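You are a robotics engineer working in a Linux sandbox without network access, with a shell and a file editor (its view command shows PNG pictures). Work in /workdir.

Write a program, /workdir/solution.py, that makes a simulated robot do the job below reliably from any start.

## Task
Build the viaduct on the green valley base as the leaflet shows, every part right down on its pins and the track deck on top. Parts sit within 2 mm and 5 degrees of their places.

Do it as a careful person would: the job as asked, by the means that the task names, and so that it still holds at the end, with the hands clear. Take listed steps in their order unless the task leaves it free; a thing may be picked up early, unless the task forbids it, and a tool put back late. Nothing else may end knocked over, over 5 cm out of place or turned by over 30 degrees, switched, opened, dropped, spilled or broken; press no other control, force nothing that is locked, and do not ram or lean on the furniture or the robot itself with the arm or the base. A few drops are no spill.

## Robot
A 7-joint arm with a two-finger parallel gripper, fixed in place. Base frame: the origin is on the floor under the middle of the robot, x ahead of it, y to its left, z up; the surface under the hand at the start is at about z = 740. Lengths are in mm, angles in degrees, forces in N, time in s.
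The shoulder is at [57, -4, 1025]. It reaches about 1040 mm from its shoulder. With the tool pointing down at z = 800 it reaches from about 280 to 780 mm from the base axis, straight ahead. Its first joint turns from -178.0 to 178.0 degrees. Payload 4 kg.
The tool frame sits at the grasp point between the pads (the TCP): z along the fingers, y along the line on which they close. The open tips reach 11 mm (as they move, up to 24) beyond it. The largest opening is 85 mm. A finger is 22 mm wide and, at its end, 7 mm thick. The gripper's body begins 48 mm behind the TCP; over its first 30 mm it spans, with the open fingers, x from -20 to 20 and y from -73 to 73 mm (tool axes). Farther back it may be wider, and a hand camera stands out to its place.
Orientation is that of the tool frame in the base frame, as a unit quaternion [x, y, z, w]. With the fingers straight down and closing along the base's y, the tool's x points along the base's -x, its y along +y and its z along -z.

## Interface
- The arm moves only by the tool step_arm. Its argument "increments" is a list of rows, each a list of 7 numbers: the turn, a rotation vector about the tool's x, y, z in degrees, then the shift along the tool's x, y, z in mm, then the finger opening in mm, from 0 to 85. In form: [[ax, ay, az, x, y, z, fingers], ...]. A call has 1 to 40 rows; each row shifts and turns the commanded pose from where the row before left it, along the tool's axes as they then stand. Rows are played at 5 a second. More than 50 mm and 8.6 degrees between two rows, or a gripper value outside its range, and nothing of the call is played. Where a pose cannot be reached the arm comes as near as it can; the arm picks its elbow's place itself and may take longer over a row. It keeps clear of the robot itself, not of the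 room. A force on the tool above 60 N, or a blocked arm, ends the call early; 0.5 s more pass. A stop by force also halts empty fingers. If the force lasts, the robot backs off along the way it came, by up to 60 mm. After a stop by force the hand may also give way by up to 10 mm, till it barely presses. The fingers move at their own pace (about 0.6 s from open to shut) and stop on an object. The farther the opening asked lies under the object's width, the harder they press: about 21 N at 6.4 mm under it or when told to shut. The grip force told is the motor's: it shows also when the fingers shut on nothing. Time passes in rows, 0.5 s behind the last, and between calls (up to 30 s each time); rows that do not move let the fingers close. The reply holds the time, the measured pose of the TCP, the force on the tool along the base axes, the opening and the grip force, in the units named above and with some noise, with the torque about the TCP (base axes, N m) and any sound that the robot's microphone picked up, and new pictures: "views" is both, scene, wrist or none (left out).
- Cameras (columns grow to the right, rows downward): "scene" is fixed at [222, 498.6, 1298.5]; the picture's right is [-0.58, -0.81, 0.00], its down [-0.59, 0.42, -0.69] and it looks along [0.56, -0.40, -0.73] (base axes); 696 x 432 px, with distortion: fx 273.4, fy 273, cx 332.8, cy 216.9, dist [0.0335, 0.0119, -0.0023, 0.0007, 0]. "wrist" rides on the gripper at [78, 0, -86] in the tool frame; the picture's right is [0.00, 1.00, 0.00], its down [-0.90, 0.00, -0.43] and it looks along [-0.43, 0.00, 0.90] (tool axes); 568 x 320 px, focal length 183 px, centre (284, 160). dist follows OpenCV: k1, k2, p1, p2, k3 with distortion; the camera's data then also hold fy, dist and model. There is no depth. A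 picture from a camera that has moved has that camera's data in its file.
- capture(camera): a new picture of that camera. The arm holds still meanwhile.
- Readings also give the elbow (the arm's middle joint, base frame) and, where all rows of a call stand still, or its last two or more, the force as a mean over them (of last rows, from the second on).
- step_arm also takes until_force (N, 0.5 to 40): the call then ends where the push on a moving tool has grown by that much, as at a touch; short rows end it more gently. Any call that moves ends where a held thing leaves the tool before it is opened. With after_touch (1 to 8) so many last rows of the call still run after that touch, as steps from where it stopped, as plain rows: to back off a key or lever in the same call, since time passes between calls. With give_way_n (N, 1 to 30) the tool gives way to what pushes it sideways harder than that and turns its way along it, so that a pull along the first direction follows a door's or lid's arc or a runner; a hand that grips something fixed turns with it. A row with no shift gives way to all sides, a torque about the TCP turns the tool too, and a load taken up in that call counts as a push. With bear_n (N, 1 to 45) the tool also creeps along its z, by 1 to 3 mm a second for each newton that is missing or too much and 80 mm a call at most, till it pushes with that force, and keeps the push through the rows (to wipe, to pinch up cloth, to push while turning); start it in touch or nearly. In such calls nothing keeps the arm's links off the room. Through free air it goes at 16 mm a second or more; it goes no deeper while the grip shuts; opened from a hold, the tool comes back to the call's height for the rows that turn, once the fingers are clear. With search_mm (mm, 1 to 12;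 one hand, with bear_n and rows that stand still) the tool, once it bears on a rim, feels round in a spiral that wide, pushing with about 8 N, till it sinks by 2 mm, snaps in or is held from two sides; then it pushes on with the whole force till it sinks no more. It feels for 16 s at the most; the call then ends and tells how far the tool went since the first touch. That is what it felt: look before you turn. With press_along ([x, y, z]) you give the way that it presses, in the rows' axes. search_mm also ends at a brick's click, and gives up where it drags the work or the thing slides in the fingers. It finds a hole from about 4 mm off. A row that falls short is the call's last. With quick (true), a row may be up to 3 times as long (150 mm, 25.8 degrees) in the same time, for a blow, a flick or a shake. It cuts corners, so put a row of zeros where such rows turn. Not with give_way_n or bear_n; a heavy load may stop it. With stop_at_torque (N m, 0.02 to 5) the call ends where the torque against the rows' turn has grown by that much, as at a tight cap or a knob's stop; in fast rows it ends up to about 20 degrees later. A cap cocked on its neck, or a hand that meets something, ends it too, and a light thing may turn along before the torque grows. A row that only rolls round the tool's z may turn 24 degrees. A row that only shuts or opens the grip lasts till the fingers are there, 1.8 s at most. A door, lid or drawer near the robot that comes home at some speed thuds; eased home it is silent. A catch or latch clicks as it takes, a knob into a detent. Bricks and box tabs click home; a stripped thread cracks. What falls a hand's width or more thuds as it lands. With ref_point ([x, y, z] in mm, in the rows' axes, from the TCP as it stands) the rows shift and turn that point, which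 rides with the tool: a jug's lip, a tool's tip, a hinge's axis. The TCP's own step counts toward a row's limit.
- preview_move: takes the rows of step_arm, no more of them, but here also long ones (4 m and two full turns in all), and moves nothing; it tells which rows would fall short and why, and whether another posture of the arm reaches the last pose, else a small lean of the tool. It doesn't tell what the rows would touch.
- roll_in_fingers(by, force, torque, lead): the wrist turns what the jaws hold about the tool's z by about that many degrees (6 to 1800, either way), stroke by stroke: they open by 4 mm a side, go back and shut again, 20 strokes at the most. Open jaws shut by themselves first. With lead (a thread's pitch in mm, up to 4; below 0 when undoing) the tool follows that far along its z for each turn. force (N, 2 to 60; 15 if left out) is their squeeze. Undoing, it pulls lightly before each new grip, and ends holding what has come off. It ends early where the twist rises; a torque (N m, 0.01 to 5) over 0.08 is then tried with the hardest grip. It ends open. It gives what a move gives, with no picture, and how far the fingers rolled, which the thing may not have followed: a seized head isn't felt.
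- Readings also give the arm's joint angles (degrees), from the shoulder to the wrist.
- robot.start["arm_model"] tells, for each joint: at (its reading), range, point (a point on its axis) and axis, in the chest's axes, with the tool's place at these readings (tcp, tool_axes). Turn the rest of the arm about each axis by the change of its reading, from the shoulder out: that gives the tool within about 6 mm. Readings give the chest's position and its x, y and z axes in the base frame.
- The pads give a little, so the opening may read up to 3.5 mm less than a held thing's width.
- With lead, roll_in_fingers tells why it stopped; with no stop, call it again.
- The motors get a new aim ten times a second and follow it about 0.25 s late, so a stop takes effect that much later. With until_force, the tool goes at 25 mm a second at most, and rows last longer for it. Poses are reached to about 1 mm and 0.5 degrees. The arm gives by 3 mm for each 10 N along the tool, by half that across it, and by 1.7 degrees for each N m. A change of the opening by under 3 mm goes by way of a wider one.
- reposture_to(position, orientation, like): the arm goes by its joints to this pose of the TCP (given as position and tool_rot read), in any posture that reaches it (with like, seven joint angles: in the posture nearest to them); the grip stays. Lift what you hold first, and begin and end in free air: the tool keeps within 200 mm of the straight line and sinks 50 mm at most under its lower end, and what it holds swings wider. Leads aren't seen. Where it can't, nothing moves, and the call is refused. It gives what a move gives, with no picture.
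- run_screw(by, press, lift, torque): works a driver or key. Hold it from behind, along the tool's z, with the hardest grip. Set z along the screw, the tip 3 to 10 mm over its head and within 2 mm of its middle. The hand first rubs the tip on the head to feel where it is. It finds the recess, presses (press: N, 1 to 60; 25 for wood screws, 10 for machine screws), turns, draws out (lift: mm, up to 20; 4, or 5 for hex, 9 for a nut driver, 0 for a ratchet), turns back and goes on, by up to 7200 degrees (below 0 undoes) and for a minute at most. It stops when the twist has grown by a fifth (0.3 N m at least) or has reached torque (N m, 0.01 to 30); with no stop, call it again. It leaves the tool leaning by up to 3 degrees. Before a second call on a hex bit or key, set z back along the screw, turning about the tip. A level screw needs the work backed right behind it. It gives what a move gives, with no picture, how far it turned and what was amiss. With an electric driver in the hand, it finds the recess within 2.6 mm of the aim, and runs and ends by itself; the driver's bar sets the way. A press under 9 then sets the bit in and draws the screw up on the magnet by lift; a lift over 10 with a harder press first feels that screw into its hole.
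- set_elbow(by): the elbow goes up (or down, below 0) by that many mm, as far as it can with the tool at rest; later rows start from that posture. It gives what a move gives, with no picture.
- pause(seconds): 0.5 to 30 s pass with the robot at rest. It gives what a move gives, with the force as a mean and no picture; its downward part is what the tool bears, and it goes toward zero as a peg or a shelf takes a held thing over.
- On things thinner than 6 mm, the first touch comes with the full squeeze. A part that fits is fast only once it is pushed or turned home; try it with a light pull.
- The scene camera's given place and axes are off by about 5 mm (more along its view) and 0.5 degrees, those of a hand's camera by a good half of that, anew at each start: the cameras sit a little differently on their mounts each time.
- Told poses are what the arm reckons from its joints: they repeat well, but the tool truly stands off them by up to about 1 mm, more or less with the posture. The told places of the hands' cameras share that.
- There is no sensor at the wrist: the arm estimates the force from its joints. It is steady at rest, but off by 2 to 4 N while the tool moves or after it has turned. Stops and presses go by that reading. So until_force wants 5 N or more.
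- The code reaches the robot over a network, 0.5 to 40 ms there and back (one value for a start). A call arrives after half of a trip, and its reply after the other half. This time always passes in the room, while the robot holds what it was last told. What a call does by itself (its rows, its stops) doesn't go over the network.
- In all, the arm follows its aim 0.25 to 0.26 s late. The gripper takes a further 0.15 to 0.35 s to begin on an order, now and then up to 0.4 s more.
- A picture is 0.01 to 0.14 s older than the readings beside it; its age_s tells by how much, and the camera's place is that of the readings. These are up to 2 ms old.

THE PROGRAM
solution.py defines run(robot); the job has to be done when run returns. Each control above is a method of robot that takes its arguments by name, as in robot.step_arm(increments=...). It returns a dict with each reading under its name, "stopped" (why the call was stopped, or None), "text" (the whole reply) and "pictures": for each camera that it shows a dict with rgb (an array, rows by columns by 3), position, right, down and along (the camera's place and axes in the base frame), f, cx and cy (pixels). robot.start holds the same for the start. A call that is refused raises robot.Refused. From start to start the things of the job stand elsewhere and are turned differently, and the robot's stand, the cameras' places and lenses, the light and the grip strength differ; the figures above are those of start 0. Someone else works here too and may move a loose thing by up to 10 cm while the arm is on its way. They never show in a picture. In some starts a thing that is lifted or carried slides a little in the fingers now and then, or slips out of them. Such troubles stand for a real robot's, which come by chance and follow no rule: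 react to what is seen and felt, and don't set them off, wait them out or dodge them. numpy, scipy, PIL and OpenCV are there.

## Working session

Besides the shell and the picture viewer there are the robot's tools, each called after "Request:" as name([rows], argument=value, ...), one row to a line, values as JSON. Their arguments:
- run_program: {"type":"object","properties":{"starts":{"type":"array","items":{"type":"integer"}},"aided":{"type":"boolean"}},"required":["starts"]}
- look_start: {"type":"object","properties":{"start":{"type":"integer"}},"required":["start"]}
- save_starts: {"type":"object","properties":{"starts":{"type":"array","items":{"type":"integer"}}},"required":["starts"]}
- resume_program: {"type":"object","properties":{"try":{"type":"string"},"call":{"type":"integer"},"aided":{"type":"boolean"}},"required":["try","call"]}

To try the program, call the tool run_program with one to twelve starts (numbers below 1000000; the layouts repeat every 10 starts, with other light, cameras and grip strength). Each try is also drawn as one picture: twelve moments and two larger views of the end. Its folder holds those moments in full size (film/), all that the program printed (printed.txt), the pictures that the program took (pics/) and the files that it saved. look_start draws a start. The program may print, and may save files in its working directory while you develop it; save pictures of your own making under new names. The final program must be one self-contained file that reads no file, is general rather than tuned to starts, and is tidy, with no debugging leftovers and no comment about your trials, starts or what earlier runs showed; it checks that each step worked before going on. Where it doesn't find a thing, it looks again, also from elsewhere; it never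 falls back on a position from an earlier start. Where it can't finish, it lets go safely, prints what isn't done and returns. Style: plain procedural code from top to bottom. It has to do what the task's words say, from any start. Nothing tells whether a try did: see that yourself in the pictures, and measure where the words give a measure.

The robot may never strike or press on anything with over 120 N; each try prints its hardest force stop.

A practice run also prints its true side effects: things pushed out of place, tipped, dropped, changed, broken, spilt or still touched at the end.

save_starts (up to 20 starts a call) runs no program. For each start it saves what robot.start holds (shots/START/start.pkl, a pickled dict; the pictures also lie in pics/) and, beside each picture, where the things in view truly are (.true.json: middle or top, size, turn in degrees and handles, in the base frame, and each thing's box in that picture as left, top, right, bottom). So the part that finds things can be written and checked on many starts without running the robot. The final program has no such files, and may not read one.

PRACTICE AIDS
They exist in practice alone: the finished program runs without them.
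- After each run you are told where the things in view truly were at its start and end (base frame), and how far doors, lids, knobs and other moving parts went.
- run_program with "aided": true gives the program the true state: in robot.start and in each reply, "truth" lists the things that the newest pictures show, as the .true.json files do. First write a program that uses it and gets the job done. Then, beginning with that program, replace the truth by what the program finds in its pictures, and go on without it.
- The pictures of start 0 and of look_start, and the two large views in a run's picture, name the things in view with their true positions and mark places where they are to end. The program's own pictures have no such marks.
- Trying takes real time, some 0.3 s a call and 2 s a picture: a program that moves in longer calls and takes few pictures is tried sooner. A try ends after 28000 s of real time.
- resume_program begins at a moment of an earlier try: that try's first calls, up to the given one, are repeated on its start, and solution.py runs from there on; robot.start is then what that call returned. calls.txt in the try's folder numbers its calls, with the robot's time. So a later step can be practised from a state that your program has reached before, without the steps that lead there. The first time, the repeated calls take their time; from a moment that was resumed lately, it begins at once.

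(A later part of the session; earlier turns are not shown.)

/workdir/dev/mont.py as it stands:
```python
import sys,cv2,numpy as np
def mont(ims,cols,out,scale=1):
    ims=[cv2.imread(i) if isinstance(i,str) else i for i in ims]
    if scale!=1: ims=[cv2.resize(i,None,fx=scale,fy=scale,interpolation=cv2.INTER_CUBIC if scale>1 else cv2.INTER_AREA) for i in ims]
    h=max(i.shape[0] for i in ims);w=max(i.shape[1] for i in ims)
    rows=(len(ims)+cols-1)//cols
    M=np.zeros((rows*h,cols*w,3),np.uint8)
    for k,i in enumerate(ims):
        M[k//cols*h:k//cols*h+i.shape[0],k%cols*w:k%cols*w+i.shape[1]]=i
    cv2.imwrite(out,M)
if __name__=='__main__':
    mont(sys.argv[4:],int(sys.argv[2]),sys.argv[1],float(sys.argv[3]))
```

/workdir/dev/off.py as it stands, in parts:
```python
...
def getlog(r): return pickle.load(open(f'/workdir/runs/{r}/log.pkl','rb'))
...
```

```bash
cd /workdir && cat src/s8_plan.py src/s9_run.py
```

```text
# ---------------------------------------------------------------- planning grips

WIDEST_GRIP = 76.0
LEAST_ROOM = 1.0


def grip_on(points, across, tilt, offset, depth):
    """The pads round a cloud of points: the tool's pose, the width and the smaller contact area.

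    They close along 'across', stand 'offset' from the middle and reach 'depth' below the top.
    """
    ahead = unit(np.cross(UP, across))
    tool = np.eye(4)
    tool[:3, :3] = np.stack([ahead, across, np.cross(ahead, across)], 1)
    tool = tool @ pose(turn=(0, tilt, 0))
    along = points @ ahead - offset - ((points @ ahead).min() + (points @ ahead).max()) / 2
    near = points[np.abs(along) < 11]
    lowest = max(near[:, 2].max() - depth, near[:, 2].min() + 2)
    centre = near.mean(0) - along[np.abs(along) < 11].mean() * ahead
    centre[2] = (lowest + near[:, 2].max()) / 2
    corner = 11 * abs(tool[2, 0]) + (np.ptp(near @ across) / 2 + 10) * abs(across[2])
    tool[:3, 3] = centre + tool[:3, 2] * (lowest + corner - centre[2]) / tool[2, 2]
    x, y, z = moved(inverse(tool), points).T
    y = y[(np.abs(x) < 11) & (z < 0)]
    if len(y) < 4 or np.ptp(y) > WIDEST_GRIP:
        return None, 0.0, 0.0
    area = 2.0 * min((y < y.min() + 0.3).sum(), (y > y.max() - 0.3).sum())
    return tool @ pose((0, (y.min() + y.max()) / 2, -tip_reach(np.ptp(y)))), np.ptp(y), area


def list_grips(points, directions, tilts, extra_cost=0.0):
    """Grips on a cloud of points: each with its cost, the tool's pose, width and contact area."""
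    grips = []
    height = np.ptp(points[:, 2])
    for across in directions:
        spare = min(np.ptp(points @ unit(np.cross(UP, across))) / 2 - 9, 45)
        offsets = around(spare, 12) if spare > 5 else [0]
        depths = (24, 17, 10) if height > 20 else (height - 2, 0.6 * height)
        for tilt, offset, depth in itertools.product(tilts, offsets, depths):
            tool, width, area = grip_on(points, across, tilt, offset, depth)
            cost = (extra_cost + ((tilt - 5) / 35) ** 2 + (offset / 16) ** 2 + 4 * abs(across[2])
                    + 2 * (1 - depth / depths[0]) + 120 / (area + 30))
            if width:
                grips.append({"cost": cost, "tool": tool, "width": width, "area": area})
    return grips


def square_grips(thing, axes, tilts):
    """Grips with the pads flat on the part's faces."""
    points = moved(thing["pose"], skin_points(bulk_of(thing["kind"]), 2))
    directions = [side * thing["pose"][:3, axis] for axis in axes for side in (-1, 1)
                  if abs(thing["pose"][2, axis]) < 0.75]
    return list_grips(points, directions, tilts)


def rough_grips(thing):
    """Grips that only serve to get a part out of a tight spot: askew, or on a side wall."""
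    bodies = bodies_at(bulk_of(thing["kind"]), thing["pose"])
    is_channel = thing["kind"] in ("girder", "deck")
    yaws = heading(thing["pose"][:3, 0]) + np.arange(90, 450, 180 if is_channel else 15)
    directions = [(flat_pose(0, 0, 0, yaw) @ pose(turn=(0, roll, 0)))[:3, 0]
                  for yaw in yaws for roll in (around(30, 10) if is_channel else around(15, 15))]
    return [grip for group in ([bodies[1:2], bodies[2:3]] if is_channel else [bodies])
            for grip in list_grips(skin_points(group, 2), directions, around(30, 15), 3.0)]


def stand_at(job, things, tool, width, gaps, most_lean):
    """How the hand can stand at a grip: the cost, the pose brought into reach and the opening."""
    pivot = moved(tool, (0, 0, 16))
    lifted, lean = leaned_into_reach(raised(tool, 6), pivot + 6 * UP)
    tool = raised(lifted, -6)
    found = lean <= most_lean and best_posture(job, hover(tool, 70)) and best_posture(job, tool)
    options = []
    for gap in gaps if found else ():
        room = hand_room(job, things, tool, width + 2 * gap)
        if room >= LEAST_ROOM:
            cost = found[1] + 0.6 * lean + (max(8 - room, 0) / 4) ** 2 + (gaps[0] - gap) / 4
            options.append((cost, tool, min(width + 2 * gap, 85)))
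        if not -4 < room < 8:
            break
    return min(options, key=lambda option: option[0], default=None)


def best_plan(job, thing, grips, goals, limit=np.inf):
    """The cheapest way, below a limit, to take a thing to one of the goals, or None."""
    things = obstacles(job, thing)
    best = None
    for grip in sorted(grips, key=lambda grip: grip["cost"]):
        if grip["cost"] >= limit - 0.3:
            break
        pick = stand_at(job, things, grip["tool"], grip["width"], (6, 3.5, 2), 3)
        for extra, goal in goals if pick else ():
            tool = goal @ inverse(thing["pose"]) @ grip["tool"]
            cost = grip["cost"] + pick[0] + extra + (angle_between(tool[:3, 2], -UP) / 45) ** 2
            place = (cost < limit and tool[2, 2] < -0.5
                     and stand_at(job, things, tool, grip["width"], (5, 3), 6))
            if place and cost + place[0] < limit:
                limit = cost + place[0]
                best = {"cost": limit, "thing": thing, "width": grip["width"], "goal": goal,
                        "in hand": inverse(grip["tool"]) @ thing["pose"],
                        "pick": pick[1], "opening": pick[2], "place": place[1], "release": place[2]}
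    return best


def seat_of(job, step):
    _, x, z, yaw = step
    return job["base"]["pose"] @ flat_pose(x, 0, z, yaw)


def plan_fitting(job, step, candidates):
    """The best way to take one of these parts straight to its seat, or None."""
    kind = step[0]
    goals = [(0, seat_of(job, step) @ flat_pose(0, 0, 0, yaw))
             for yaw in ((0,) if kind == "abutment" else (0, 180))]
    best = None
    for thing in candidates:
        if turns_to_upright(kind, thing["pose"]) == 0:
            grips = [grip for grip in square_grips(thing, SHAPES[kind]["grip_axes"], around(40, 10))
                     if grip["area"] > 50]
            best = best_plan(job, thing, grips, goals, best["cost"] if best else np.inf) or best
    return best


def turns_to_upright(kind, frame):
    """How many quarter turns in the fingers it takes to stand a part up."""
    if frame[2, 2] > 0.995:
        return 0
    level_axis = np.abs(frame[2, :2]).argmin()
    can_turn = frame[2, 2] > -0.3 and SHAPES[kind]["size"][level_axis] < WIDEST_GRIP
    return 1 if can_turn or frame[2, 2] > 0.7 else 2


def free_spots(job, thing):
    """A few places in the middle of the work area that have the most room round them."""
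    things = obstacles(job, thing)
    places = table_grid(job, around(220, 20), np.arange(-380, -130, 20)).reshape(-1, 3)
    room = (things["planes"] @ np.c_[places + 5 * UP, np.ones(len(places))].T).max(1).min(0)
    worth = (np.minimum(np.minimum(room, wall_distance(job, places) - 70), 110)
             - 0.2 * np.abs(length(places[:, :2]) - 530))
    spots = []
    for _ in range(3):
        spots.append(places[worth.argmax()])
        worth[length(places - spots[-1]) < 90] = -np.inf
    return spots


def parking_goals(job, thing, frames):
    """Poses at the free spots, each with a cost, for a part that lies as in one of the frames."""
    shape, things = SHAPES[thing["kind"]], obstacles(job, thing)
    due = next(step for step in LEAFLET[len(job["built"]):] if step[0] == thing["kind"])
    goals = []
    for (rank, spot), frame in itertools.product(enumerate(free_spots(job, thing)), frames):
        low = [*moved(frame, shape["middle"])[:2], moved(frame, shape["corners"])[:, 2].min()]
        straight = heading(seat_of(job, due)[:3, 0]) - heading(frame[:3, 0])
        for turn in range(-150, 181, 30):
            goal = flat_pose(*spot, straight + turn) @ pose(-np.array(low)) @ frame
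            skin = moved(goal, shape["skin"])
            if min(clearance(things, skin), wall_distance(job, skin).min()) > 12:
                goals.append((0.4 * rank + abs(turn) / 120, goal))
    return sorted(goals, key=lambda goal: goal[0])


def plan_parking(job, thing):
    """A way to take a part to a free spot, if it can be, nearer to upright; or None."""
    kind = thing["kind"]
    turns = turns_to_upright(kind, thing["pose"])
    grips = square_grips(thing, (0, 1, 2), np.arange(-45, 56, 10))
    better = [rest for rest in SHAPES[kind]["rests"] if turns_to_upright(kind, rest) < turns]
    return (best_plan(job, thing, grips, parking_goals(job, thing, better)) if better else None) or \
        best_plan(job, thing, grips + rough_grips(thing), parking_goals(job, thing, [thing["pose"]]))


def plan_step(job, step):
    """The next move toward a step, and whether it ends on the seat; else it frees the part."""
    candidates = [thing for thing in job["loose"] if thing["kind"] == step[0]]
    plan = plan_fitting(job, step, candidates)
    if plan:
        return plan, True
    neighbours = [other for thing in candidates
                  for other in sorted(job["loose"], key=lambda other: gap_between(thing, other))
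                  if other["kind"] != step[0] and gap_between(thing, other) < 80]
    for thing in candidates + neighbours:
        plan = plan_parking(job, thing)
        if plan:
            break
    return plan, False


def gap_between(thing, other):
    skin = moved(inverse(other["pose"]) @ thing["pose"], SHAPES[thing["kind"]]["skin"])
    return min(depth_outside(body, skin).min() for body in bulk_of(other["kind"]))


# ---------------------------------------------------------------- keeping track of the parts

def note(job, *a): a[0] == "STEP" and "_keep" in globals() and _keep(job); print(f"[{len(globals().get('_LOG', [])) - 1}]", *[np.round(x, 2) if isinstance(x, (float, np.floating)) else x for x in a])  # DBG
def dd(a, b): e = inverse(a) @ b; return np.r_[e[:3, 3], turn_of(e)]  # DBG


def all_but(things, *left_out):
    return [thing for thing in things if not any(thing is other for other in left_out)]


def lose(job, thing, place):
    """Notes that a part is no longer where it was thought to be, and where to look for it."""
    job["loose"] = all_but(job["loose"], thing)
    job["held"] = None
    job["lost at"].append(np.array([*place[:2], job["table"]]))


def forget_gone(job, views):
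    """Drops the loose parts whose places the views show empty, and tells whether there were any."""
    gone = [thing for thing in job["loose"]
            if colour_share(thing, all_but(known_things(job), thing), views, unseen=1.0) < 0.55]
    for thing in gone:
        note(job, "GONE", thing["kind"], middle_of(thing), colour_share(thing, all_but(known_things(job), thing), views, unseen=1.0))  # DBG
        lose(job, thing, middle_of(thing))
    return bool(gone)


def look_round(job, place):
    """Pictures of a place from above and from four sides."""
    views = []
    for x, y in ((0, 0), (-90, -70), (-90, 70), (90, 70), (90, -70)):
        target = place + job["front"][:3, :2] @ (x, y)
        target = tip_of(off_the_walls(job, vantage(job, target, heading(place), 0, 250))) \
            - tip_of(vantage(job, np.zeros(3), heading(place), 0, 250))
        views += look_at(job, target, heading(place), np.interp(length(target[:2]), (400, 800), (0, 20)), 250)
    return views


def search(job, kind):
    """Looks for lost parts where they were last seen, and all over if one of a kind is lacking."""
    while job["lost at"] and missing_kinds(job):
        set_grip(job, 0)
        views = look_round(job, job["lost at"].pop())
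        forget_gone(job, views)
        find_parts(job, views, True)
        note(job, "searched", len(views), missing_kinds(job), [(t["kind"], middle_of(t), t["pose"][2, :3], t["trust"]) for t in job["loose"][-1:]])  # DBG
    job["lost at"] = []
    if not any(thing["kind"] == kind for thing in job["loose"]):
        set_grip(job, 0)
        views = survey(job)
        forget_gone(job, views)
        find_parts(job, views, True)
        note(job, "surveyed", len(views), missing_kinds(job))  # DBG


# ---------------------------------------------------------------- handling

def backed_off(job, tool, height):
    """A pose that much higher from which the camera sees what is between the fingers now."""
    things = obstacles(job, job["held"])
    for share in (1, 0.5, 0):
        shift = tool[:3, 2] * (1, 1, 0) * share * height / tool[2, 2]
        above = hover(pose(shift) @ tool, height)
        if best_posture(job, above) and room_at(job, things, above) > 10:
            break
    return above


def lower_to(job, goal, guarded, force=8):
    """Lowers the tool; over the last stretch it stops at a touch. Gives the height that is left."""
    slide(job, raised(goal, guarded), step=20, until_force=25) if False else slide(job, raised(goal, guarded), step=20)
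    settle_at(job, raised(goal, guarded))
    slide(job, goal, step=3, until_force=force)
    return job["tool"][2, 3] - goal[2, 3]


def rise(job, height):
    slide(job, raised(job["tool"], 12), step=6)
    slide(job, hover(job["tool"], height - 12), step=20)


def holds(job):
    """Whether the part is still in the fingers; one that has slipped out is noted as lost."""
    if job["held"] and job["opening"] < 0.5 * job["held width"]:
        note(job, "SLIPPED", job["tool"][:3, 3], job["reply"]["stopped"])  # DBG
        lose(job, job["held"], tip_of(job["tool"]))
    return bool(job["held"])


def pick(job, plan):
    """Looks closely at the part, grips it and lifts it. Tells whether it is held."""
    thing = plan["thing"]
    set_grip(job, plan["opening"])
    height = max(job["table"] + 95 - tip_of(plan["pick"])[2], 50)
    if not travel(job, backed_off(job, plan["pick"], height)):
        note(job, "no way to pick")  # DBG
        return False
    view = snap(job)
    if forget_gone(job, [view]):
        return False
    moves = level_moves(4, np.degrees(5 / SHAPES[thing["kind"]]["size"].max()))
    change, share, amount = fit_edges([thing], all_but(known_things(job), thing), [view], moves)
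    note(job, "look", thing["kind"], dd(thing["pose"], change @ thing["pose"]), share, amount)  # DBG
    if share < LEAST_TRUST:
        lose(job, thing, middle_of(thing))
        return False
    thing["pose"], goal = change @ thing["pose"], change @ plan["pick"]
    if lower_to(job, goal, 30) > 1.5:
        note(job, "BLOCKED", dd(goal, job["tool"]), job["reply"]["contact_force"])  # DBG
        rise(job, height)
        lose(job, thing, middle_of(thing))
        return False
    settle_at(job, goal)
    set_grip(job, 0)
    view = snap(job)
    note(job, "grip", job["opening"], plan["width"], job["reply"]["grip_force"], dd(goal, job["tool"]), job["reply"]["contact_force"])  # DBG
    if not 0.6 * plan["width"] < job["opening"] < plan["width"] + 4:
        set_grip(job, plan["opening"])
        rise(job, height)
        lose(job, thing, middle_of(thing))
        return False
    job.update({"held": thing, "held width": job["opening"],
                "in hand": inverse(job["tool"]) @ thing["pose"]})
    if plan["direct"]:
        job["in hand"] = squared(job["in hand"], plan["in hand"])
    measure_in_hand(job, view)
    rise(job, height)
    return holds(job)


def squared(in_hand, planned):
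    """A part's pose in the hand once the pads have centred it and turned it flat against them."""
    error = in_hand @ inverse(planned)
    x, _, z = moved(error, (0, 0, 15)) - (0, 0, 15)
    return pose((x, 0, z)) @ turned_about(planned, (0, 0, 15), (0, turn_of(error)[1], 0))


def measure_in_hand(job, view):
    part = dict(job["held"], pose=view["tool"] @ job["in hand"])
    x, y, z = view["tool"][:3, :3].T
    turn = np.degrees(8 / SHAPES[part["kind"]]["size"].max())
    for moves in (level_moves(3, turn / 4), [[*6 * x, 0, 0, 0], [*y, 0, 0, 0], [*6 * z, 0, 0, 0], [0, 0, 0, *turn * y]]):
        change, share, amount = fit_edges([part], [], [view], moves)
        note(job, "  in hand", dd(part["pose"], change @ part["pose"]), share, amount)  # DBG
        if len(moves) == 3:
            result = inverse(view["tool"]) @ change @ part["pose"]
    return result


def sight_seat(job, view, seat):
    """Where a seat is as this picture shows the base and what stands on it."""
    held = [dict(job["held"], pose=view["tool"] @ job["in hand"])] if job["held"] else []
    moves = np.diag([3, 3, 2, 0, 0, 0.5])[[0, 1, 2, 5]]
    change, share, amount = fit_edges([job["base"]] + job["built"], held + all_but(job["loose"], job["held"]), [view], moves)
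    note(job, "  seat", dd(seat, change @ seat), share, amount)  # DBG
    return change @ seat


def let_go(job, opening):
    set_grip(job, opening)
    job["held"] = None
    rise(job, max(job["table"] + 95 - tip_of(job["tool"])[2], 55))


def park(job, plan):
    """Sets the held part down at a free spot and finds it there."""
    thing = job["held"]
    if not (travel(job, hover(plan["place"], 85)) and holds(job)):
        return
    left = lower_to(job, raised(plan["place"], -1), 25, force=6)
    note(job, "parked", left)  # DBG
    let_go(job, plan["release"])
    lose(job, thing, tip_of(plan["place"]))


def fit_on(job, plan):
    """Lowers the held part on its pins, lets go and looks whether it sits there."""
    thing = job["held"]
    if not (travel(job, hover(plan["place"], 30)) and holds(job)):
        note(job, "no way to place")  # DBG
        return
    view = snap(job)
    in_hand = measure_in_hand(job, view)
    seat = sight_seat(job, view, plan["goal"])
    for x, y in ((0, 0), (1, 0), (-1, 0), (0, 1), (0, -1), (2, 0), (-2, 0), (0, 2), (0, -2)):
        goal = seat @ pose((x, y, 0)) @ inverse(in_hand)
        goal = raised(leaned_into_reach(raised(goal, 6), seat[:3, 3] + 6 * UP)[0], -6)
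        left = lower_to(job, raised(goal, -5), 18) - 5
        note(job, "  lowered", (x, y), left, dd(seat, job["tool"] @ in_hand), job["reply"]["contact_force"], job["reply"]["torque"])  # DBG
        if not holds(job):
            return
        if left < 1.2:
            break
    else:
        rise(job, 40)
        return
    measure_in_hand(job, snap(job))  # DBG
    let_go(job, plan["release"])
    view = snap(job)
    job["loose"] = all_but(job["loose"], thing)
    thing["pose"] = plan["goal"]
    job["built"].append(thing)
    seat = sight_seat(job, view, plan["goal"])
    change, share, amount = fit_edges([dict(thing, pose=seat)], job["built"][:-1], [view], np.diag([3, 3, 6, 0, 0, 3])[[0, 1, 2, 5]])
    note(job, "  check", dd(seat, change @ seat), share, amount)  # DBG


# ---------------------------------------------------------------- the job

def new_job(robot):
    job = {"robot": robot, "table": 740.0, "calibrated": False,
           "wood": None, "walls": [], "base": None, "built": [], "loose": [], "held": None,
           "hand points": {}, "grip": 85.0, "middle": np.array([470.0, 0.0]), "lost at": []}
    job["clutter"] = [block((-1500, 1500), (-1500, 1500), (0, job["table"] + 100))]
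    take_in(job, robot.start)
    job["mount"] = inverse(job["tool"]) @ told_pose(robot.start["pictures"]["wrist"])
    return job


def take_stock(job):
    """Finds the base, the walls and the parts, and tells whether building can begin."""
    set_grip(job, 0)
    if not seek_base(job):
        return False
    views = survey(job)
    if not (calibrate(job, views) and place_base(job, views)):
        return False
    find_parts(job, views, False)
    map_clutter(job, views)
    note(job, "stock", missing_kinds(job), job["table"], job["mount"][:3, 3], dd(np.eye(4), job["base"]["pose"]))  # DBG
    return True


def build_step(job, step):
    """Fits the part of one step of the leaflet and tells whether it sits."""
    count = len(job["built"])
    for _ in range(6):
        search(job, step[0])
        plan, direct = plan_step(job, step)
        note(job, "STEP", step, direct, plan and (plan["thing"]["kind"], middle_of(plan["thing"]), round(plan["cost"], 1)))  # DBG
        if not plan:
            return False
        plan["direct"] = direct
        if pick(job, plan):
            (fit_on if direct else park)(job, plan)
        if len(job["built"]) > count:
            return True
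        if holds(job):
            return False
    return False


def run(robot):
    job = new_job(robot)
    if take_stock(job):
        for step in LEAFLET:
            if not build_step(job, step):
                print("failed", step)
                break
```

```bash
cd /workdir && cat dev/off.py dev/pr.sh; cat runs/009_start0/printed.txt | cut -c1-170 | head -150
```

```text
import pickle,types,os,json,glob,sys,time
from sol import *
import sol
from mont import mont
np.set_printoptions(precision=2,suppress=True,linewidth=190)
def truth(s):
    T={}
    for c in ('scene','wrist'):
        for k in (s%10,s%10+10):
            j=json.load(open(f'/workdir/shots/{k}/pics/000_{c}.true.json'))
            for t in (j if isinstance(j,list) else j.get('things',j)):
                T[(t['name'],)+tuple(np.round(t['centre'])[:2])]=t
    return list(T.values())
def load(s,run=None):
    run=run or sorted(glob.glob(f'/workdir/runs/*_start{s}'))[-1].split('/')[-1][:3]
    log=pickle.load(open(f'/workdir/runs/{run}_start{s}/log.pkl','rb'))
    job=new_job(types.SimpleNamespace(start=log[0][2]))
    f=f'/workdir/tmp/cal_{run}_{s}.pkl'
    v0=[make_view(job,job['reply'],c) for c in job['reply']['pictures']]
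    if os.path.exists(f): job.update(pickle.load(open(f,'rb')))
    views=[]
    for n,k,r in log[1:]:
        if isinstance(r,dict) and 'wrist' in (r.get('pictures') or {}):
            views.append(make_view(job,take_in(job,r),'wrist'))
            if len(views)==4 and job['wood'] is None:
                job["wood"] = np.median([view["wood"] for view in views], axis=0)
                for view in views: sort_colours(job, view, job["wood"])
                spot_base(job,views);find_walls(job,views)
            if len(views)==(12 if run=='007' else 14): break
    if not os.path.exists(f):
        calibrate(job,views)
        pickle.dump({k:job[k] for k in ('table','mount','calibrated','wood','walls','front','middle')},open(f,'wb'))
    return job,views,v0
def bgr(v): return np.ascontiguousarray(v['rgb'][...,::-1].clip(0,255).astype(np.uint8))
if __name__=='__main__':
    print(truth(0)[:3])
    for s in [0,1,2,3,4,5,6,7,8,19]:
        job,views,v0=load(s);print(s,len(truth(s)),job['table'],job['wood'])
        if s in(0,):
            mont([bgr(v) for v in views],3,'../tmp/a.png',.8)
def draw(v,things,sc=2,others=[],col=(0,255,255)):
    im=cv2.resize(bgr(v),None,fx=sc,fy=sc,interpolation=cv2.INTER_CUBIC)
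    m,e=seen_edges(v,things,blockers(things+others))
    for a,b in zip(project(v,m+(e-m)*.5),project(v,m-(e-m)*.5)):
        cv2.line(im,tuple((((a+.5)*sc-.5)*16).astype(int).tolist()),tuple((((b+.5)*sc-.5)*16).astype(int).tolist()),col,1,cv2.LINE_AA,4)
    return im
KIND={'stone abutment':'abutment','pier footing':'footing','short stone pier':'short pier','medium stone pier':'medium pier','tall stone pier':'tall pier','pier cap':'cap','girder span':'girder','track deck':'deck'}
def true_things(s,z=740):
    out=[]
    for t in truth(s):
        if t['name'] in KIND and not any(length(o['pose'][:2,3]-t['centre'][:2])<3 for o in out): out.append(dict(kind=KIND[t['name']],pose=flat_pose(*t['centre'][:2],z,t['yaw'])))
    return out
def pp(T): return np.r_[T[:3,3],heading(T[:3,0])]
def crop(im,v,p,sc=1,r=45):
    c=(project(v,np.array(p,float))*sc).round().astype(int).clip(-999,9999);return cv2.getRectSubPix(im,(2*r*sc,2*r*sc),(float(c[0]),float(c[1])))
def gray(x): return np.repeat((x*255).astype(np.uint8)[...,None],3,2)

def emb(job):
    import base64,zlib
    return base64.b64encode(zlib.compress(job if isinstance(job,bytes) else pickle.dumps({k: v for k, v in job.items() if k not in ('robot', 'reply', 'hand points', 'dbg', 'dbg2')}))).decode()
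def getlog(r): return pickle.load(open(f'/workdir/runs/{r}/log.pkl','rb'))
def getview(job,log,i,c='wrist'): return make_view(job,take_in(job,log[i][2]),c)
cat /workdir/runs/$1/printed.txt | grep -v '^ *$' | sed 's/np.float64//g; s/array//g; s/  */ /g; s/\[ /[/g; s/ \]/]/g; s/\b0\././g'
[32] stock [] 740.47 [-0.29  5.73  0.34 -0.12 -0.08  0.41] [770.49 -58.04 740.47  -0.    -0.   -90.05]
[32] STEP ('abutment', -190, 60, 180) True ('abutment', array([449.87, 126.37, 769.97]), np.float64(0.7))
[35] look abutment [ 0.31 -0.14  0.    0.    0.   -0.  ] 0.79 44.03
[45] grip 38.1 38.0 20.5 [-0.3  -0.41  0.05 -0.22  0.35  0.25] [1.5, 1.5, -1.7]
[45]   in hand [-0.78 -0.16 -0.    0.    0.   -0.27] 0.8 30.74
[45]   in hand [-2.6   0.07 -6.75  0.    3.28  0.  ] 0.67 41.53
[49]   in hand [-0.79  0.   -0.   -0.   -0.    0.11] 0.84 30.75
[49]   in hand [-2.27  0.13 -6.34  0.    3.02  0.  ] 0.69 41.74
[49]   seat [-0.29 -0.24 -0.5   0.    0.    0.07] 0.9 73.97
# 54 step_arm 139.0 stopped in row 6: the force on the tool changed by as much as was asked; the commanded pose now lies on the row's line, as far along as the tool got {
[54]   lowered (0, 0) 0.8 [ 0.23  0.87  0.8  -0.3  -0.03 -0.19] [-1.8, -0.6, -0.5] [0.03, -0.31, -0.05]
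[55]   in hand [-0.83 -0.09 -0.   -0.   -0.    0.44] 0.86 30.75
[55]   in hand [-0.94 -0.02 -1.57 -0.   -1.31  0.  ] 0.86 31.15
[59]   seat [-0.1  -0.24 -0.47  0.    0.    0.11] 0.87 127.63
[59]   check [ 0.34  0.04  0.87  0.    0.   -0.27] 0.83 41.62
[59] STEP ('abutment', 190, 60, 0) False ('abutment', array([ 608.17, -348.16,  769.97]), np.float64(0.9))
[63] look abutment [-0.54  0.13  0.    0.    0.   -0.02] 0.68 40.24
[73] grip 38.1 38.0 20.6 [-0.03  0.17 -0.82 -0.06 -0.11  0.05] [3.7, -0.2, -0.8]
[73]   in hand [ 0.09 -0.25  0.    0.    0.    0.05] 0.75 37.94
[73]   in hand [-0.12 -0.26 -0.87 -0.   -0.67  0.  ] 0.8 37.9
[84] parked 1.8
[98] searched 5 [] [('abutment', array([450.88, 162.3 , 769.97]), array([0., 0., 1.]), np.float64(0.722482097919758))]
[98] STEP ('abutment', 190, 60, 0) True ('abutment', array([450.88, 162.3 , 769.97]), np.float64(1.1))
[101] look abutment [ 0.16 -0.05  0.    0.    0.    0.45] 0.83 45.49
[111] grip 29.6 29.4 20.7 [-0.25 -0.28 -0.34  0.57  0.1  -0.24] [-0.8, 0.1, 2.6]
[111]   in hand [ 0.45 -0.29  0.   -0.    0.    0.26] 0.75 34.04
[111]   in hand [ 0.31 -0.8  -0.64 -0.36  0.   -0.  ] 0.81 33.72
[115]   in hand [ 0.37 -0.31  0.    0.    0.   -0.22] 0.79 34.04
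[115]   in hand [ 0.31 -0.42 -0.79  0.29  0.    0.  ] 0.82 33.96
[115]   seat [-0.04 -0.05  0.17  0.    0.    0.1 ] 0.79 213.89
# 120 step_arm 254.3 stopped in row 6: the force on the tool changed by as much as was asked; the commanded pose now lies on the row's line, as far along as the tool got 
[120]   lowered (0, 0) -0.37 [ 0.31 -0.4  -0.38 -0.   -0.06  0.41] [-0.8, -0.8, 0.3] [0.06, -0.19, 0.13]
[121]   in hand [ 0.03 -0.34 -0.   -0.   -0.   -0.59] 0.85 34.05
[121]   in hand [ 0.17 -0.31 -0.63  0.4  -0.   -0.  ] 0.87 34.05
[125]   seat [-0.2   0.29  0.13  0.    0.    0.14] 0.8 261.55
[125]   check [ 0.05 -0.44 -1.38  0.    0.    0.01] 0.84 43.71
[125] STEP ('footing', -90, 36, 0) True ('footing', array([491.63, 246.9 , 747.47]), np.float64(2.4))
[128] look footing [-0.1   0.32  0.    0.    0.    0.23] 0.9 32.46
[137] grip 25.9 26.0 20.8 [-0.04  0.08  0.04  0.12  0.23 -0.44] [-1.4, -0.8, 1.6]
[137]   in hand [ 0.11 -0.56  0.    0.    0.   -0.13] 0.88 37.11
[137]   in hand [ 0.13 -1.1  -0.81 -0.47 -0.   -0.  ] 0.89 36.72
[143]   in hand [ 0.12 -0.65 -0.    0.    0.   -0.25] 0.8 37.11
[143]   in hand [ 0.14 -0.77 -0.11 -0.4   0.    0.  ] 0.8 36.97
[143]   seat [ 0.11  0.11 -0.13  0.    0.    0.22] 0.72 352.31
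# 148 step_arm 290.6 stopped in row 7: the force on the tool changed by as much as was asked; the commanded pose now lies on the row's line, as far along as the tool got 
[148]   lowered (0, 0) 0.03 [ 0.41 -0.49  0.03  0.    0.11 -0.08] [0.2, -0.2, -0.7] [0.01, 0.18, 0.1]
[149]   in hand [ 0.12 -0.62  0.    0.   -0.   -0.31] 0.92 37.11
[149]   in hand [ 0.16 -0.68 -0.04 -0.17  0.   -0.  ] 0.92 37.06
[153]   seat [0.12 0.13 0.03 0.   0.   0.2 ] 0.76 390.17
[153]   check [ 0.17  0.24  0.08  0.    0.   -0.17] 0.93 37.41
[153] STEP ('footing', 0, 12, 0) True ('footing', array([418.84,  -9.59, 747.47]), np.float64(1.5))
[156] look footing [ 0.23 -0.1   0.    0.    0.   -0.3 ] 0.87 32.38
[166] grip 25.9 26.0 21.3 [ 0.58 -0.29  0.74  0.25 -0.03  0.15] [1.5, -1.1, -1.5]
[166]   in hand [-0.03 -0.38  0.   -0.    0.   -0.21] 0.83 37.42
[166]   in hand [-0.08  0.2  -0.87  0.52  0.   -0.  ] 0.85 36.99
[171]   in hand [-0.12 -0.41  0.   -0.   -0.   -0.2 ] 0.83 37.42
[171]   in hand [-0.15 -0.17 -0.43  0.02  0.   -0.  ] 0.83 37.26
[171]   seat [-0.32 -0.12  0.15  0.    0.    0.13] 0.76 336.67
# 176 step_arm 328.5 stopped in row 7: the force on the tool changed by as much as was asked; the commanded pose now lies on the row's line, as far along as the tool got 
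[176]   lowered (0, 0) -0.14 [ 0.19  0.43 -0.14  0.09  0.11  0.06] [0.2, -2.0, 1.2] [0.26, 0.1, -0.06]
[177]   in hand [-0.06 -0.37  0.    0.   -0.   -0.07] 0.92 37.42
[177]   in hand [-0.07 -0.11 -0.28  0.42 -0.   -0.  ] 0.92 37.22
[181]   seat [ 0.06 -0.04  0.01  0.    0.    0.18] 0.79 523.61
[181]   check [ 0.14 -0.25 -0.08  0.    0.   -0.36] 0.88 34.11
[181] STEP ('footing', 90, 24, 0) True ('footing', array([691.93,  40.07, 747.47]), np.float64(3.3))
[184] look footing [ 0.29 -0.34  0.    0.    0.   -0.64] 0.86 31.26
[194] grip 25.9 26.0 21.1 [ 0.27 -0.06  0.53  0.3   0.34 -0.09] [0.0, -1.4, 1.5]
[194]   in hand [ 0.11 -0.12  0.    0.   -0.   -0.07] 0.73 37.45
[194]   in hand [ 0.14 -0.14 -0.41  0.67  0.    0.  ] 0.76 37.49
[199]   in hand [ 0.07 -0.05 -0.    0.   -0.    0.09] 0.89 37.45
[199]   in hand [ 0.05 -0.14 -0.16 -0.28 -0.    0.  ] 0.89 37.32
[199]   seat [ 0.22  0.18 -0.09  0.    0.    0.06] 0.78 437.07
# 204 step_arm 361.0 stopped in row 7: the force on the tool changed by as much as was asked; the commanded pose now lies on the row's line, as far along as the tool got 
[204]   lowered (0, 0) 0.09 [ 0.41 -0.63  0.1   0.22 -0.    0.07] [-0.4, -0.9, 0.7] [0.12, -0.02, -0.12]
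[205]   in hand [ 0.07 -0.11  0.    0.   -0.   -0.  ] 0.93 37.45
[205]   in hand [ 0.07 -0.11  0.03 -0.08 -0.    0.  ] 0.93 37.43
[209]   seat [ 0.26  0.17 -0.03  0.    0.    0.07] 0.8 464.96
[209]   check [ 0.13  0.23  0.33  0.    0.   -0.17] 0.83 34.97
[209] STEP ('short pier', -90, 50, 0) True ('short pier', array([ 540.05, -314.2 ,  759.47]), np.float64(0.2))
[215] look short pier [0.43 0.21 0.   0.   0.   0.48] 0.77 29.03
[222] grip 18.1 18.0 21.0 [ 0.7   0.23 -0.73 -0.2  -0.28 -0.46] [0.5, 0.1, 0.3]
[222]   in hand [-0.08 -0.39 -0.    0.    0.   -0.03] 0.78 26.6
[222]   in hand [-0.08  0.54 -0.77  0.76 -0.    0.  ] 0.83 26.25
[229]   in hand [-0.21 -0.2  -0.    0.    0.   -0.25] 0.84 26.61
[229]   in hand [-0.2   4.48 -3.85  2.44 -0.   -0.  ] 0.81 25.14
[229]   seat [ 0.03  0.11 -0.18  0.    0.    0.19] 0.78 461.35
# 234 step_arm 403.7 stopped in row 6: the force on the tool changed by as much as was asked; the commanded pose now lies on the row's line, as far along as the tool got 
[234]   lowered (0, 0) 0.38 [-0.06  0.2   0.38  0.07 -0.34  0.06] [-1.2, -2.4, 1.4] [0.21, -0.19, 0.17]
[235]   in hand [-0.2  -0.23  0.   -0.    0.   -0.08] 0.87 26.61
[235]   in hand [-0.17  0.29 -0.16  1.26 -0.   -0.  ] 0.88 26.29
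[239]   seat [ 0.03 -0.   -0.33  0.    0.    0.18] 0.8 479.89
[239]   check [ 0.04  0.27 -1.02  0.    0.   -0.21] 0.76 32.58
[239] STEP ('tall pier', 0, 26, 0) True ('tall pier', array([ 664.81, -215.28,  771.47]), np.float64(0.3))
[242] look tall pier [-0.54  0.04  0.    0.    0.    0.02] 0.88 35.22
[252] grip 18.1 18.0 20.8 [-0.3   0.63  0.27  0.25  0.06  0.32] [0.4, 0.8, 1.2]
[252]   in hand [-0.11  0.31  0.   -0.    0.   -0.62] 0.8 29.7
[252]   in hand [-0.18  1.25 -1.77 -0.34 -0.    0.  ] 0.87 29.36
[258]   in hand [-0.13  0.28  0.   -0.    0.   -0.29] 0.83 29.7
[258]   in hand [-0.18  1.18 -1.76 -0.37 -0.    0.  ] 0.9 29.38
[258]   seat [-0.16  0.   -0.01  0.    0.    0.16] 0.81 581.83
# 263 step_arm 435.4 stopped in row 7: the force on the tool changed by as much as was asked; the commanded pose now lies on the row's line, as far along as the tool got 
[263]   lowered (0, 0) 0.6 [-0.35  0.09  0.61 -0.17  0.11  0.05] [0.0, -0.7, 3.1] [0.17, 0.14, 0.07]
[264]   in hand [-0.15  0.19  0.    0.    0.   -0.3 ] 0.83 29.69
[264]   in hand [-0.16  0.9  -1.27 -0.24 -0.    0.  ] 0.86 29.46
[268]   seat [ 0.22  0.08 -0.1   0.    0.    0.17] 0.78 612.67
[268]   check [-0.59  0.04 -0.36  0.    0.    0.29] 0.82 34.55
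[268] STEP ('medium pier', 90, 38, 0) True ('medium pier', array([ 688.73, -118.08,  765.47]), np.float64(0.3))
[272] look medium pier [ 0.09 -0.26  0.    0.    0.    0.3 ] 0.8 29.44
[282] grip 18.1 18.0 20.9 [ 0.16  0.15  0.43 -0.18 -0.04  0.3 ] [2.8, -1.8, 0.7]
[282]   in hand [ 0.08 -0.36  0.    0.    0.    0.46] 0.77 28.62
[282]   in hand [ 0.06 -0.82 -1.78  0.4  -0.   -0.  ] 0.81 28.36
[286]   in hand [ 0.2   0.13  0.   -0.    0.    0.42] 0.7 29.08
[286]   in hand [ 0.28 -1.86  4.15 -6.71  0.   -0.  ] 0.63 27.05
[286]   seat [ 0.43 -0.18  0.11  0.    0.    0.09] 0.76 539.61
[291]   lowered (0, 0) -0.31 [ 0.01  0.34 -0.31  0.02  0.13  0.16] [-1.7, 0.7, 4.4] [-0.04, 0.13, 0.05]
[292]   in hand [ 0.23  0.09  0.   -0.    0.    0.19] 0.71 29.09
[292]   in hand [ 0.26 -1.89  4.31 -6.8   0.   -0.  ] 0.65 26.71
[296]   seat [ 0.14  0.13 -0.03  0.    0.    0.09] 0.78 552.77
[296]   check [ 0.01  0.08 -0.54  0.    0.   -0.71] 0.82 29.39
[296] STEP ('cap', -90, 88, 0) True ('cap', array([437.59,  63.9 , 746.47]), np.float64(0.5))
[299] look cap [ 0.09 -0.23  0.    0.    0.   -0.05] 0.89 29.14
[309] grip 38.1 38.0 20.7 [-0.37  0.82  0.55  0.   -0.    0.15] [-1.5, 0.8, 0.3]
[309]   in hand [-0.38 -0.08  0.   -0.   -0.   -0.41] 0.78 32.49
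[309]   in hand [-1.11 -0.08 -1.19 -0.   -0.18  0.  ] 0.8 33.77
[313]   in hand [-0.4  -0.07  0.    0.    0.    0.06] 0.79 32.49
[313]   in hand [-0.56 -0.07 -0.31  0.   -0.33  0.  ] 0.79 32.42
[313]   seat [-0.13  0.16  0.23  0.    0.    0.15] 0.82 268.78
[318]   lowered (0, 0) -0.33 [ 0.03 -0.04 -0.33 -0.08 -0.4   0.12] [0.0, 0.5, 6.7] [-0.1, 0.43, 0.26]
[319]   in hand [-0.4  -0.08  0.    0.    0.    0.09] 0.83 32.49
[319]   in hand [-0.66 -0.07 -0.49  0.   -0.5  -0.  ] 0.84 32.36
[323]   seat [-0.12 -0.01  0.33  0.    0.    0.18] 0.82 285.85
[323]   check [-0.29  0.54 -0.29  0.    0.    0.28] 0.91 35.56
[323] STEP ('cap', 0, 88, 0) True ('cap', array([591.36, -92.87, 746.47]), np.float64(0.7))
[326] look cap [ 0.51  0.33  0.    0.    0.   -0.37] 0.95 26.65
[336] grip 24.1 24.0 20.8 [ 0.19 -0.05 -0.23  0.31  0.37  0.26] [2.6, 1.6, -1.4]
[336]   in hand [-0.03 -0.84 -0.   -0.    0.   -0.46] 0.91 27.97
[336]   in hand [-0.07 -0.67 -0.09  0.54 -0.   -0.  ] 0.91 27.85
[341]   in hand [-0.15 -0.84 -0.01  0.    0.   -0.45] 0.76 27.97
[341]   in hand [-0.23 -0.63 -0.28  0.31 -0.   -0.  ] 0.76 27.83
[341]   seat [0.13 0.04 0.06 0.   0.   0.15] 0.78 644.26
[346]   lowered (0, 0) -0.37 [-0.15 -0.2  -0.36 -0.43  0.23 -0.21] [-2.6, -0.1, 5.5] [-0.03, -0.13, -0.01]
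[347]   in hand [-0.16 -0.79 -0.01  0.    0.   -0.31] 0.83 27.96
[347]   in hand [-0.21 -0.53 -0.33  0.42 -0.   -0.  ] 0.83 27.81
[351]   seat [ 0.31 -0.29 -0.17  0.    0.    0.17] 0.78 627.96
[351]   check [-0.33 -0.11 -0.89  0.    0.   -0.07] 0.93 31.7
[351] STEP ('cap', 90, 88, 0) True ('cap', array([642.26, -42.21, 746.47]), np.float64(0.9))
[355] look cap [-0.    0.32  0.    0.    0.   -0.21] 0.87 28.41
[365] grip 38.1 38.0 20.4 [-0.06  0.5   0.3  -0.17 -0.02 -0.2 ] [0.7, 0.7, 2.2]
[365]   in hand [ 0.42 -0.1   0.    0.    0.   -0.1 ] 0.77 35.74
[365]   in hand [-0.82 -0.12 -2.52  0.    1.14  0.  ] 0.84 34.42
```

View /workdir/start0/pics/000_scene.png

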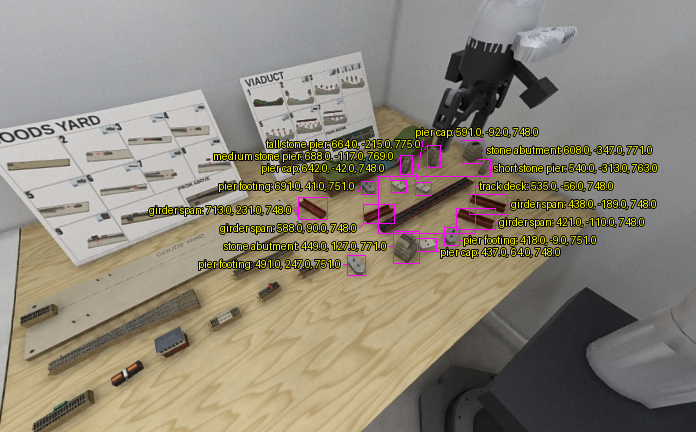

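```bash
cd /workdir && bash dev/pr.sh 009_start0 | cut -c1-150 | sed -n '155,260p'; ls runs/009_start0
```

```text
[376] in hand [.56 -.13 -. . . .13] .76 35.75
[376] in hand [.42 -.13 -.61 . -1.06 .] .77 35.65
[380] seat [-.04 .25 -.23 . . .02] .81 324.6
[380] check [.28 .06 .51 . . -.05] .91 34.34
[380] STEP ('girder', -135, 100, 0) True ('girder', ([422. , -110.15, 748.47]), (.7))
[383] look girder [-.08 .07 . . . -.15] .88 86.06
[393] grip .0 23.2 16.7 [.1 .23 -.74 .2 .21 .53] [.0, .8, -.2]
[407] searched 5 [] [('girder', ([408.19, -59.65, 748.47]), ([., ., 1.]), (.8978332602345248))]
[407] STEP ('girder', -135, 100, 0) True ('girder', ([438.48, -189.5 , 748.47]), (.7))
[410] look girder [.4 .49 . . . -.29] .9 84.93
[420] grip 23.3 23.2 20.4 [-.48 -.23 .79 -.01 -.04 .33] [.4, -.1, -1.3]
[420] in hand [.83 .14 . -. -. .21] .78 110.07
[420] in hand [.8 .09 -.46 . -.97 .] .77 111.57
[424] in hand [.88 .1 -. -. . .13] .78 110.06
[424] in hand [.87 .07 -.28 -. -.88 -.] .79 111.6
[424] seat [.43 .34 -.36 . . .18] .89 89.35
# 429 step_arm 666.7 stopped in row 7: the force on the tool changed by as much as was asked; the commanded pose now lies on the row's line, as far al
[429] lowered (0, 0) .36 [-.14 .6 .36 .1 .02 .24] [-1.7, .0, 2.1] [-.09, -.1, .08]
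[430] in hand [1.01 .07 . -. . .09] .78 109.97
[430] in hand [1.03 .06 -.34 . .23 .] .79 111.1
[434] seat [.35 .88 -.61 . . .1] .74 260.46
[434] check [-.45 .38 1.6 . . .28] .87 100.58
[434] STEP ('girder', -45, 100, 0) True ('girder', ([714.15, 230.02, 748.47]), (.6))
[438] look girder [-.05 .21 . . . .03] .87 86.76
[448] grip 23.3 23.2 20.8 [-.27 .48 -.08 .27 -.31 .05] [.1, -.1, .0]
[448] in hand [.7 .04 . . . -.58] .79 102.39
[448] in hand [.86 .21 -.45 -. -.12 .] .74 105.4
[454] in hand [.79 .07 . . -.01 -.42] .77 102.33
[454] in hand [.89 .2 -.46 . .17 -.] .72 102.08
[454] seat [-.17 .75 -.05 . . -.11] .73 213.76
[459] lowered (0, 0) -.65 [.36 -.22 -.65 . -.02 .14] [-1.4, .5, 4.1] [-.01, .03, .03]
[460] in hand [.8 .02 . . -. -.42] .76 102.36
[460] in hand [1.26 .15 -.99 . -.25 -.] .72 101.97
[464] seat [-.18 .69 -.44 . . -.07] .78 405.51
[464] check [.08 .07 .18 . . .24] .86 97.22
[464] STEP ('girder', 45, 100, 0) True ('girder', ([408.19, -59.65, 748.47]), (.9))
[468] look girder [-.68 .1 . . . -.02] .87 85.64
[478] grip 22.9 23.2 20.8 [-.83 .18 .42 .06 -.24 .1] [-1.9, 1.2, .4]
[478] in hand [.85 .09 -. -. -. -.12] .78 105.19
[478] in hand [.77 .07 -.52 . .66 -.] .78 105.15
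[484] in hand [.69 . -. -. -. -.2] .73 105.17
[484] in hand [.61 -.1 -.71 . 1.19 -.] .74 105.15
[484] seat [.01 .56 -.28 . . -.04] .78 166.88
[489] lowered (0, 0) -.33 [-.08 .3 -.32 .25 -.06 -.17] [-.6, -2.2, 4.5] [.5, .03, .2]
[490] in hand [.72 -.03 -. -. -. -.1] .76 105.17
[490] in hand [.61 -.08 -.55 . .53 .] .76 105.04
[494] seat [-.15 .82 -.25 . . -.09] .77 360.84
[494] check [.29 .31 .08 . . .21] .87 104.27
[494] STEP ('girder', 135, 100, 0) True ('girder', ([589.37, 89.26, 748.47]), (1.4))
[498] look girder [.1 .13 . . . .13] .9 84.65
[508] grip 22.9 23.2 21.3 [.21 .07 .39 -.26 -.1 -.16] [-.5, -1.4, 1.3]
[508] in hand [-.65 .02 -. -. -. -.06] .75 100.97
[508] in hand [-.58 .05 -.27 -. .35 -.] .75 100.68
[513] in hand [-.63 .04 -. . . -.1] .75 100.97
[513] in hand [-1.53 .11 -2.5 . 3.59 .] .75 104.58
[513] seat [.51 -.26 -.51 . . -.2] .82 89.97
# 518 step_arm 789.4 stopped in row 6: the force on the tool changed by as much as was asked; the commanded pose now lies on the row's line, as far al
[518] lowered (0, 0) .42 [-.04 .45 .36 -.24 -.44 .19] [-.6, -.7, 3.1] [.18, .01, .1]
[519] in hand [-1.19 .04 .01 -. . -.1] .77 106.02
[519] in hand [-1.03 .05 .11 -. 1.18 .] .78 100.58
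[523] seat [.24 -.54 -.34 . . -.25] .8 273.18
[523] check [-1.14 .1 1.91 . . .33] .87 97.32
[523] STEP ('deck', 0, 109, 0) True ('deck', ([535.14, -56.26, 748.97]), (.8))
[527] look deck [-. -.23 . . . -.05] .85 235.15
[537] grip 28.9 29.2 20.9 [-.02 .01 .13 .3 .39 -.18] [-.8, .1, 1.4]
[537] in hand [.02 -.12 . -. -. -.23] .75 116.67
[537] in hand [-.1 -.32 .46 -. .64 .] .7 118.33
[543] in hand [-.19 -.05 . . -. -.23] .75 116.67
[543] in hand [-.03 -.32 . -. .21 -.] .71 118.33
[543] seat [3.69 .26 .06 . . .06] .88 60.98
# 548 step_arm 840.8 stopped in row 6: the force on the tool changed by as much as was asked; the commanded pose now lies on the row's line, as far al
[548] lowered (0, 0) 4.34 [-.04 -.54 4.33 .29 .32 .11] [-.5, -.4, -1.3] [.04, -.06, -.11]
# 553 step_arm 845.4 stopped in row 6: the force on the tool changed by as much as was asked; the commanded pose now lies on the row's line, as far al
[553] lowered (1, 0) 6.54 [.91 -.08 6.57 .21 -.42 .18] [-2.1, -.6, .9] [.23, -.16, .11]
# 558 step_arm 850.2 stopped in row 6: the force on the tool changed by as much as was asked; the commanded pose now lies on the row's line, as far al
[558] lowered (-1, 0) 1.44 [-1.57 -.02 1.44 .13 .16 .17] [.0, .4, .5] [-.06, .0, .06]
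# 563 step_arm 854.9 stopped in row 6: the force on the tool changed by as much as was asked; the commanded pose now lies on the row's line, as far al
[563] lowered (0, 1) 6.74 [.33 1.4 6.76 .38 -.25 .12] [.6, 1.9, 3.0] [-.47, .21, -.04]
[568] lowered (0, -1) 2.94 [-.11 -.66 2.93 .05 .23 .09] [-.8, 3.2, 5.9] [-.17, -.02, .13]
# 573 step_arm 864.0 stopped in row 6: the force on the tool changed by as much as was asked; the commanded pose now lies on the row's line, as far al
[573] lowered (2, 0) 6.64 [2.37 -.3 6.66 -.01 -.33 -.08] [-.2, .2, 1.5] [-.11, .01, -.05]
[578] lowered (-2, 0) -.16 [-2.63 .06 -.18 .3 .48 .03] [-.7, -1.5, 4.4] [.34, .13, .23]
[579] in hand [.03 -.08 . . -. -.21] .74 116.67
[579] in hand [-.01 -.3 .32 -. .06 -.] .71 118.33
[583] seat [-.27 .49 -.38 . . .08] .84 332.25
[583] check [-. .04 1.06 . . .05] .89 201.32
real 1023 cpu 110 pics 111
calls.txt
film
film.png
log.pkl
pics
printed.txt
solution.py
```

```bash
cd /workdir && grep -l REFUSED runs/*/printed.txt; grep -h -E 'REFUSED|POSTURE' runs/*/printed.txt | cut -c1-330; cd dev; export OMP_NUM_THREADS=1; python3 -c "
from off import *
log=getlog('009_start1')
for i in range(0,8):
    n,k,r=log[i]
    print(i,n,{a:np.round(b,2).tolist() if a!='increments' else len(b) for a,b in k.items() if a!='views'}, r if isinstance(r,str) else (r['position'],r['joint angles']))
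"
```

```text
runs/009_start1/printed.txt
runs/011_start0/printed.txt
# 2 REFUSED reposture_to it found no way there; nothing moved
# 3 REFUSED reposture_to it found no way there; nothing moved
# 18 REFUSED reposture_to it found no way there; nothing moved
0 start {} ([497.7, -43.3, 982.8], [11.7, 21.8, 24.7, 93.1, -9.7, 67.3, -164.9])
1 step_arm {'increments': 2} ([497.4, -43.5, 982.6], [11.6, 21.8, 24.7, 93.1, -9.7, 67.4, -164.9])
2 reposture_to {'position': [430.0, 0.0, 1070.0], 'like': [113.76, 23.49, 137.18, 124.47, -40.56, 45.4, 43.3], 'orientation': [0.95, -0.0, 0.3, 0.0]} it found no way there; nothing moved
3 reposture_to {'position': [389.71, -181.73, 1070.0], 'like': [117.22, 14.43, 157.2, 123.73, -22.66, 37.2, 28.12], 'orientation': [0.93, -0.21, 0.29, 0.07]} it found no way there; nothing moved
4 reposture_to {'position': [389.71, 181.73, 1070.0], 'like': [-117.22, 14.43, -157.2, 123.73, 22.66, 37.2, -28.12], 'orientation': [0.93, 0.21, 0.29, -0.07]} ([389.9, 182.0, 1069.9], [-110.1, 14.4, -147.0, 122.9, 23.8, 36.4, -25.6])
5 step_arm {'increments': 1} ([390.0, 182.0, 1069.9], [-110.1, 14.4, -146.9, 122.9, 23.7, 36.4, -25.6])
6 step_arm {'increments': 1} ([390.0, 182.0, 1069.9], [-110.1, 14.4, -146.9, 122.9, 23.7, 36.4, -25.6])
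7 reposture_to {'position': [485.87, 49.61, 910.0], 'like': [6.64, 24.79, 0.0, 101.83, -0.0, 53.38, -142.76], 'orientation': [-0.37, 0.93, 0.0, -0.0]} ([485.4, 49.9, 910.3], [6.8, 24.7, 0.3, 101.9, 0.1, 53.3, -142.5])
```

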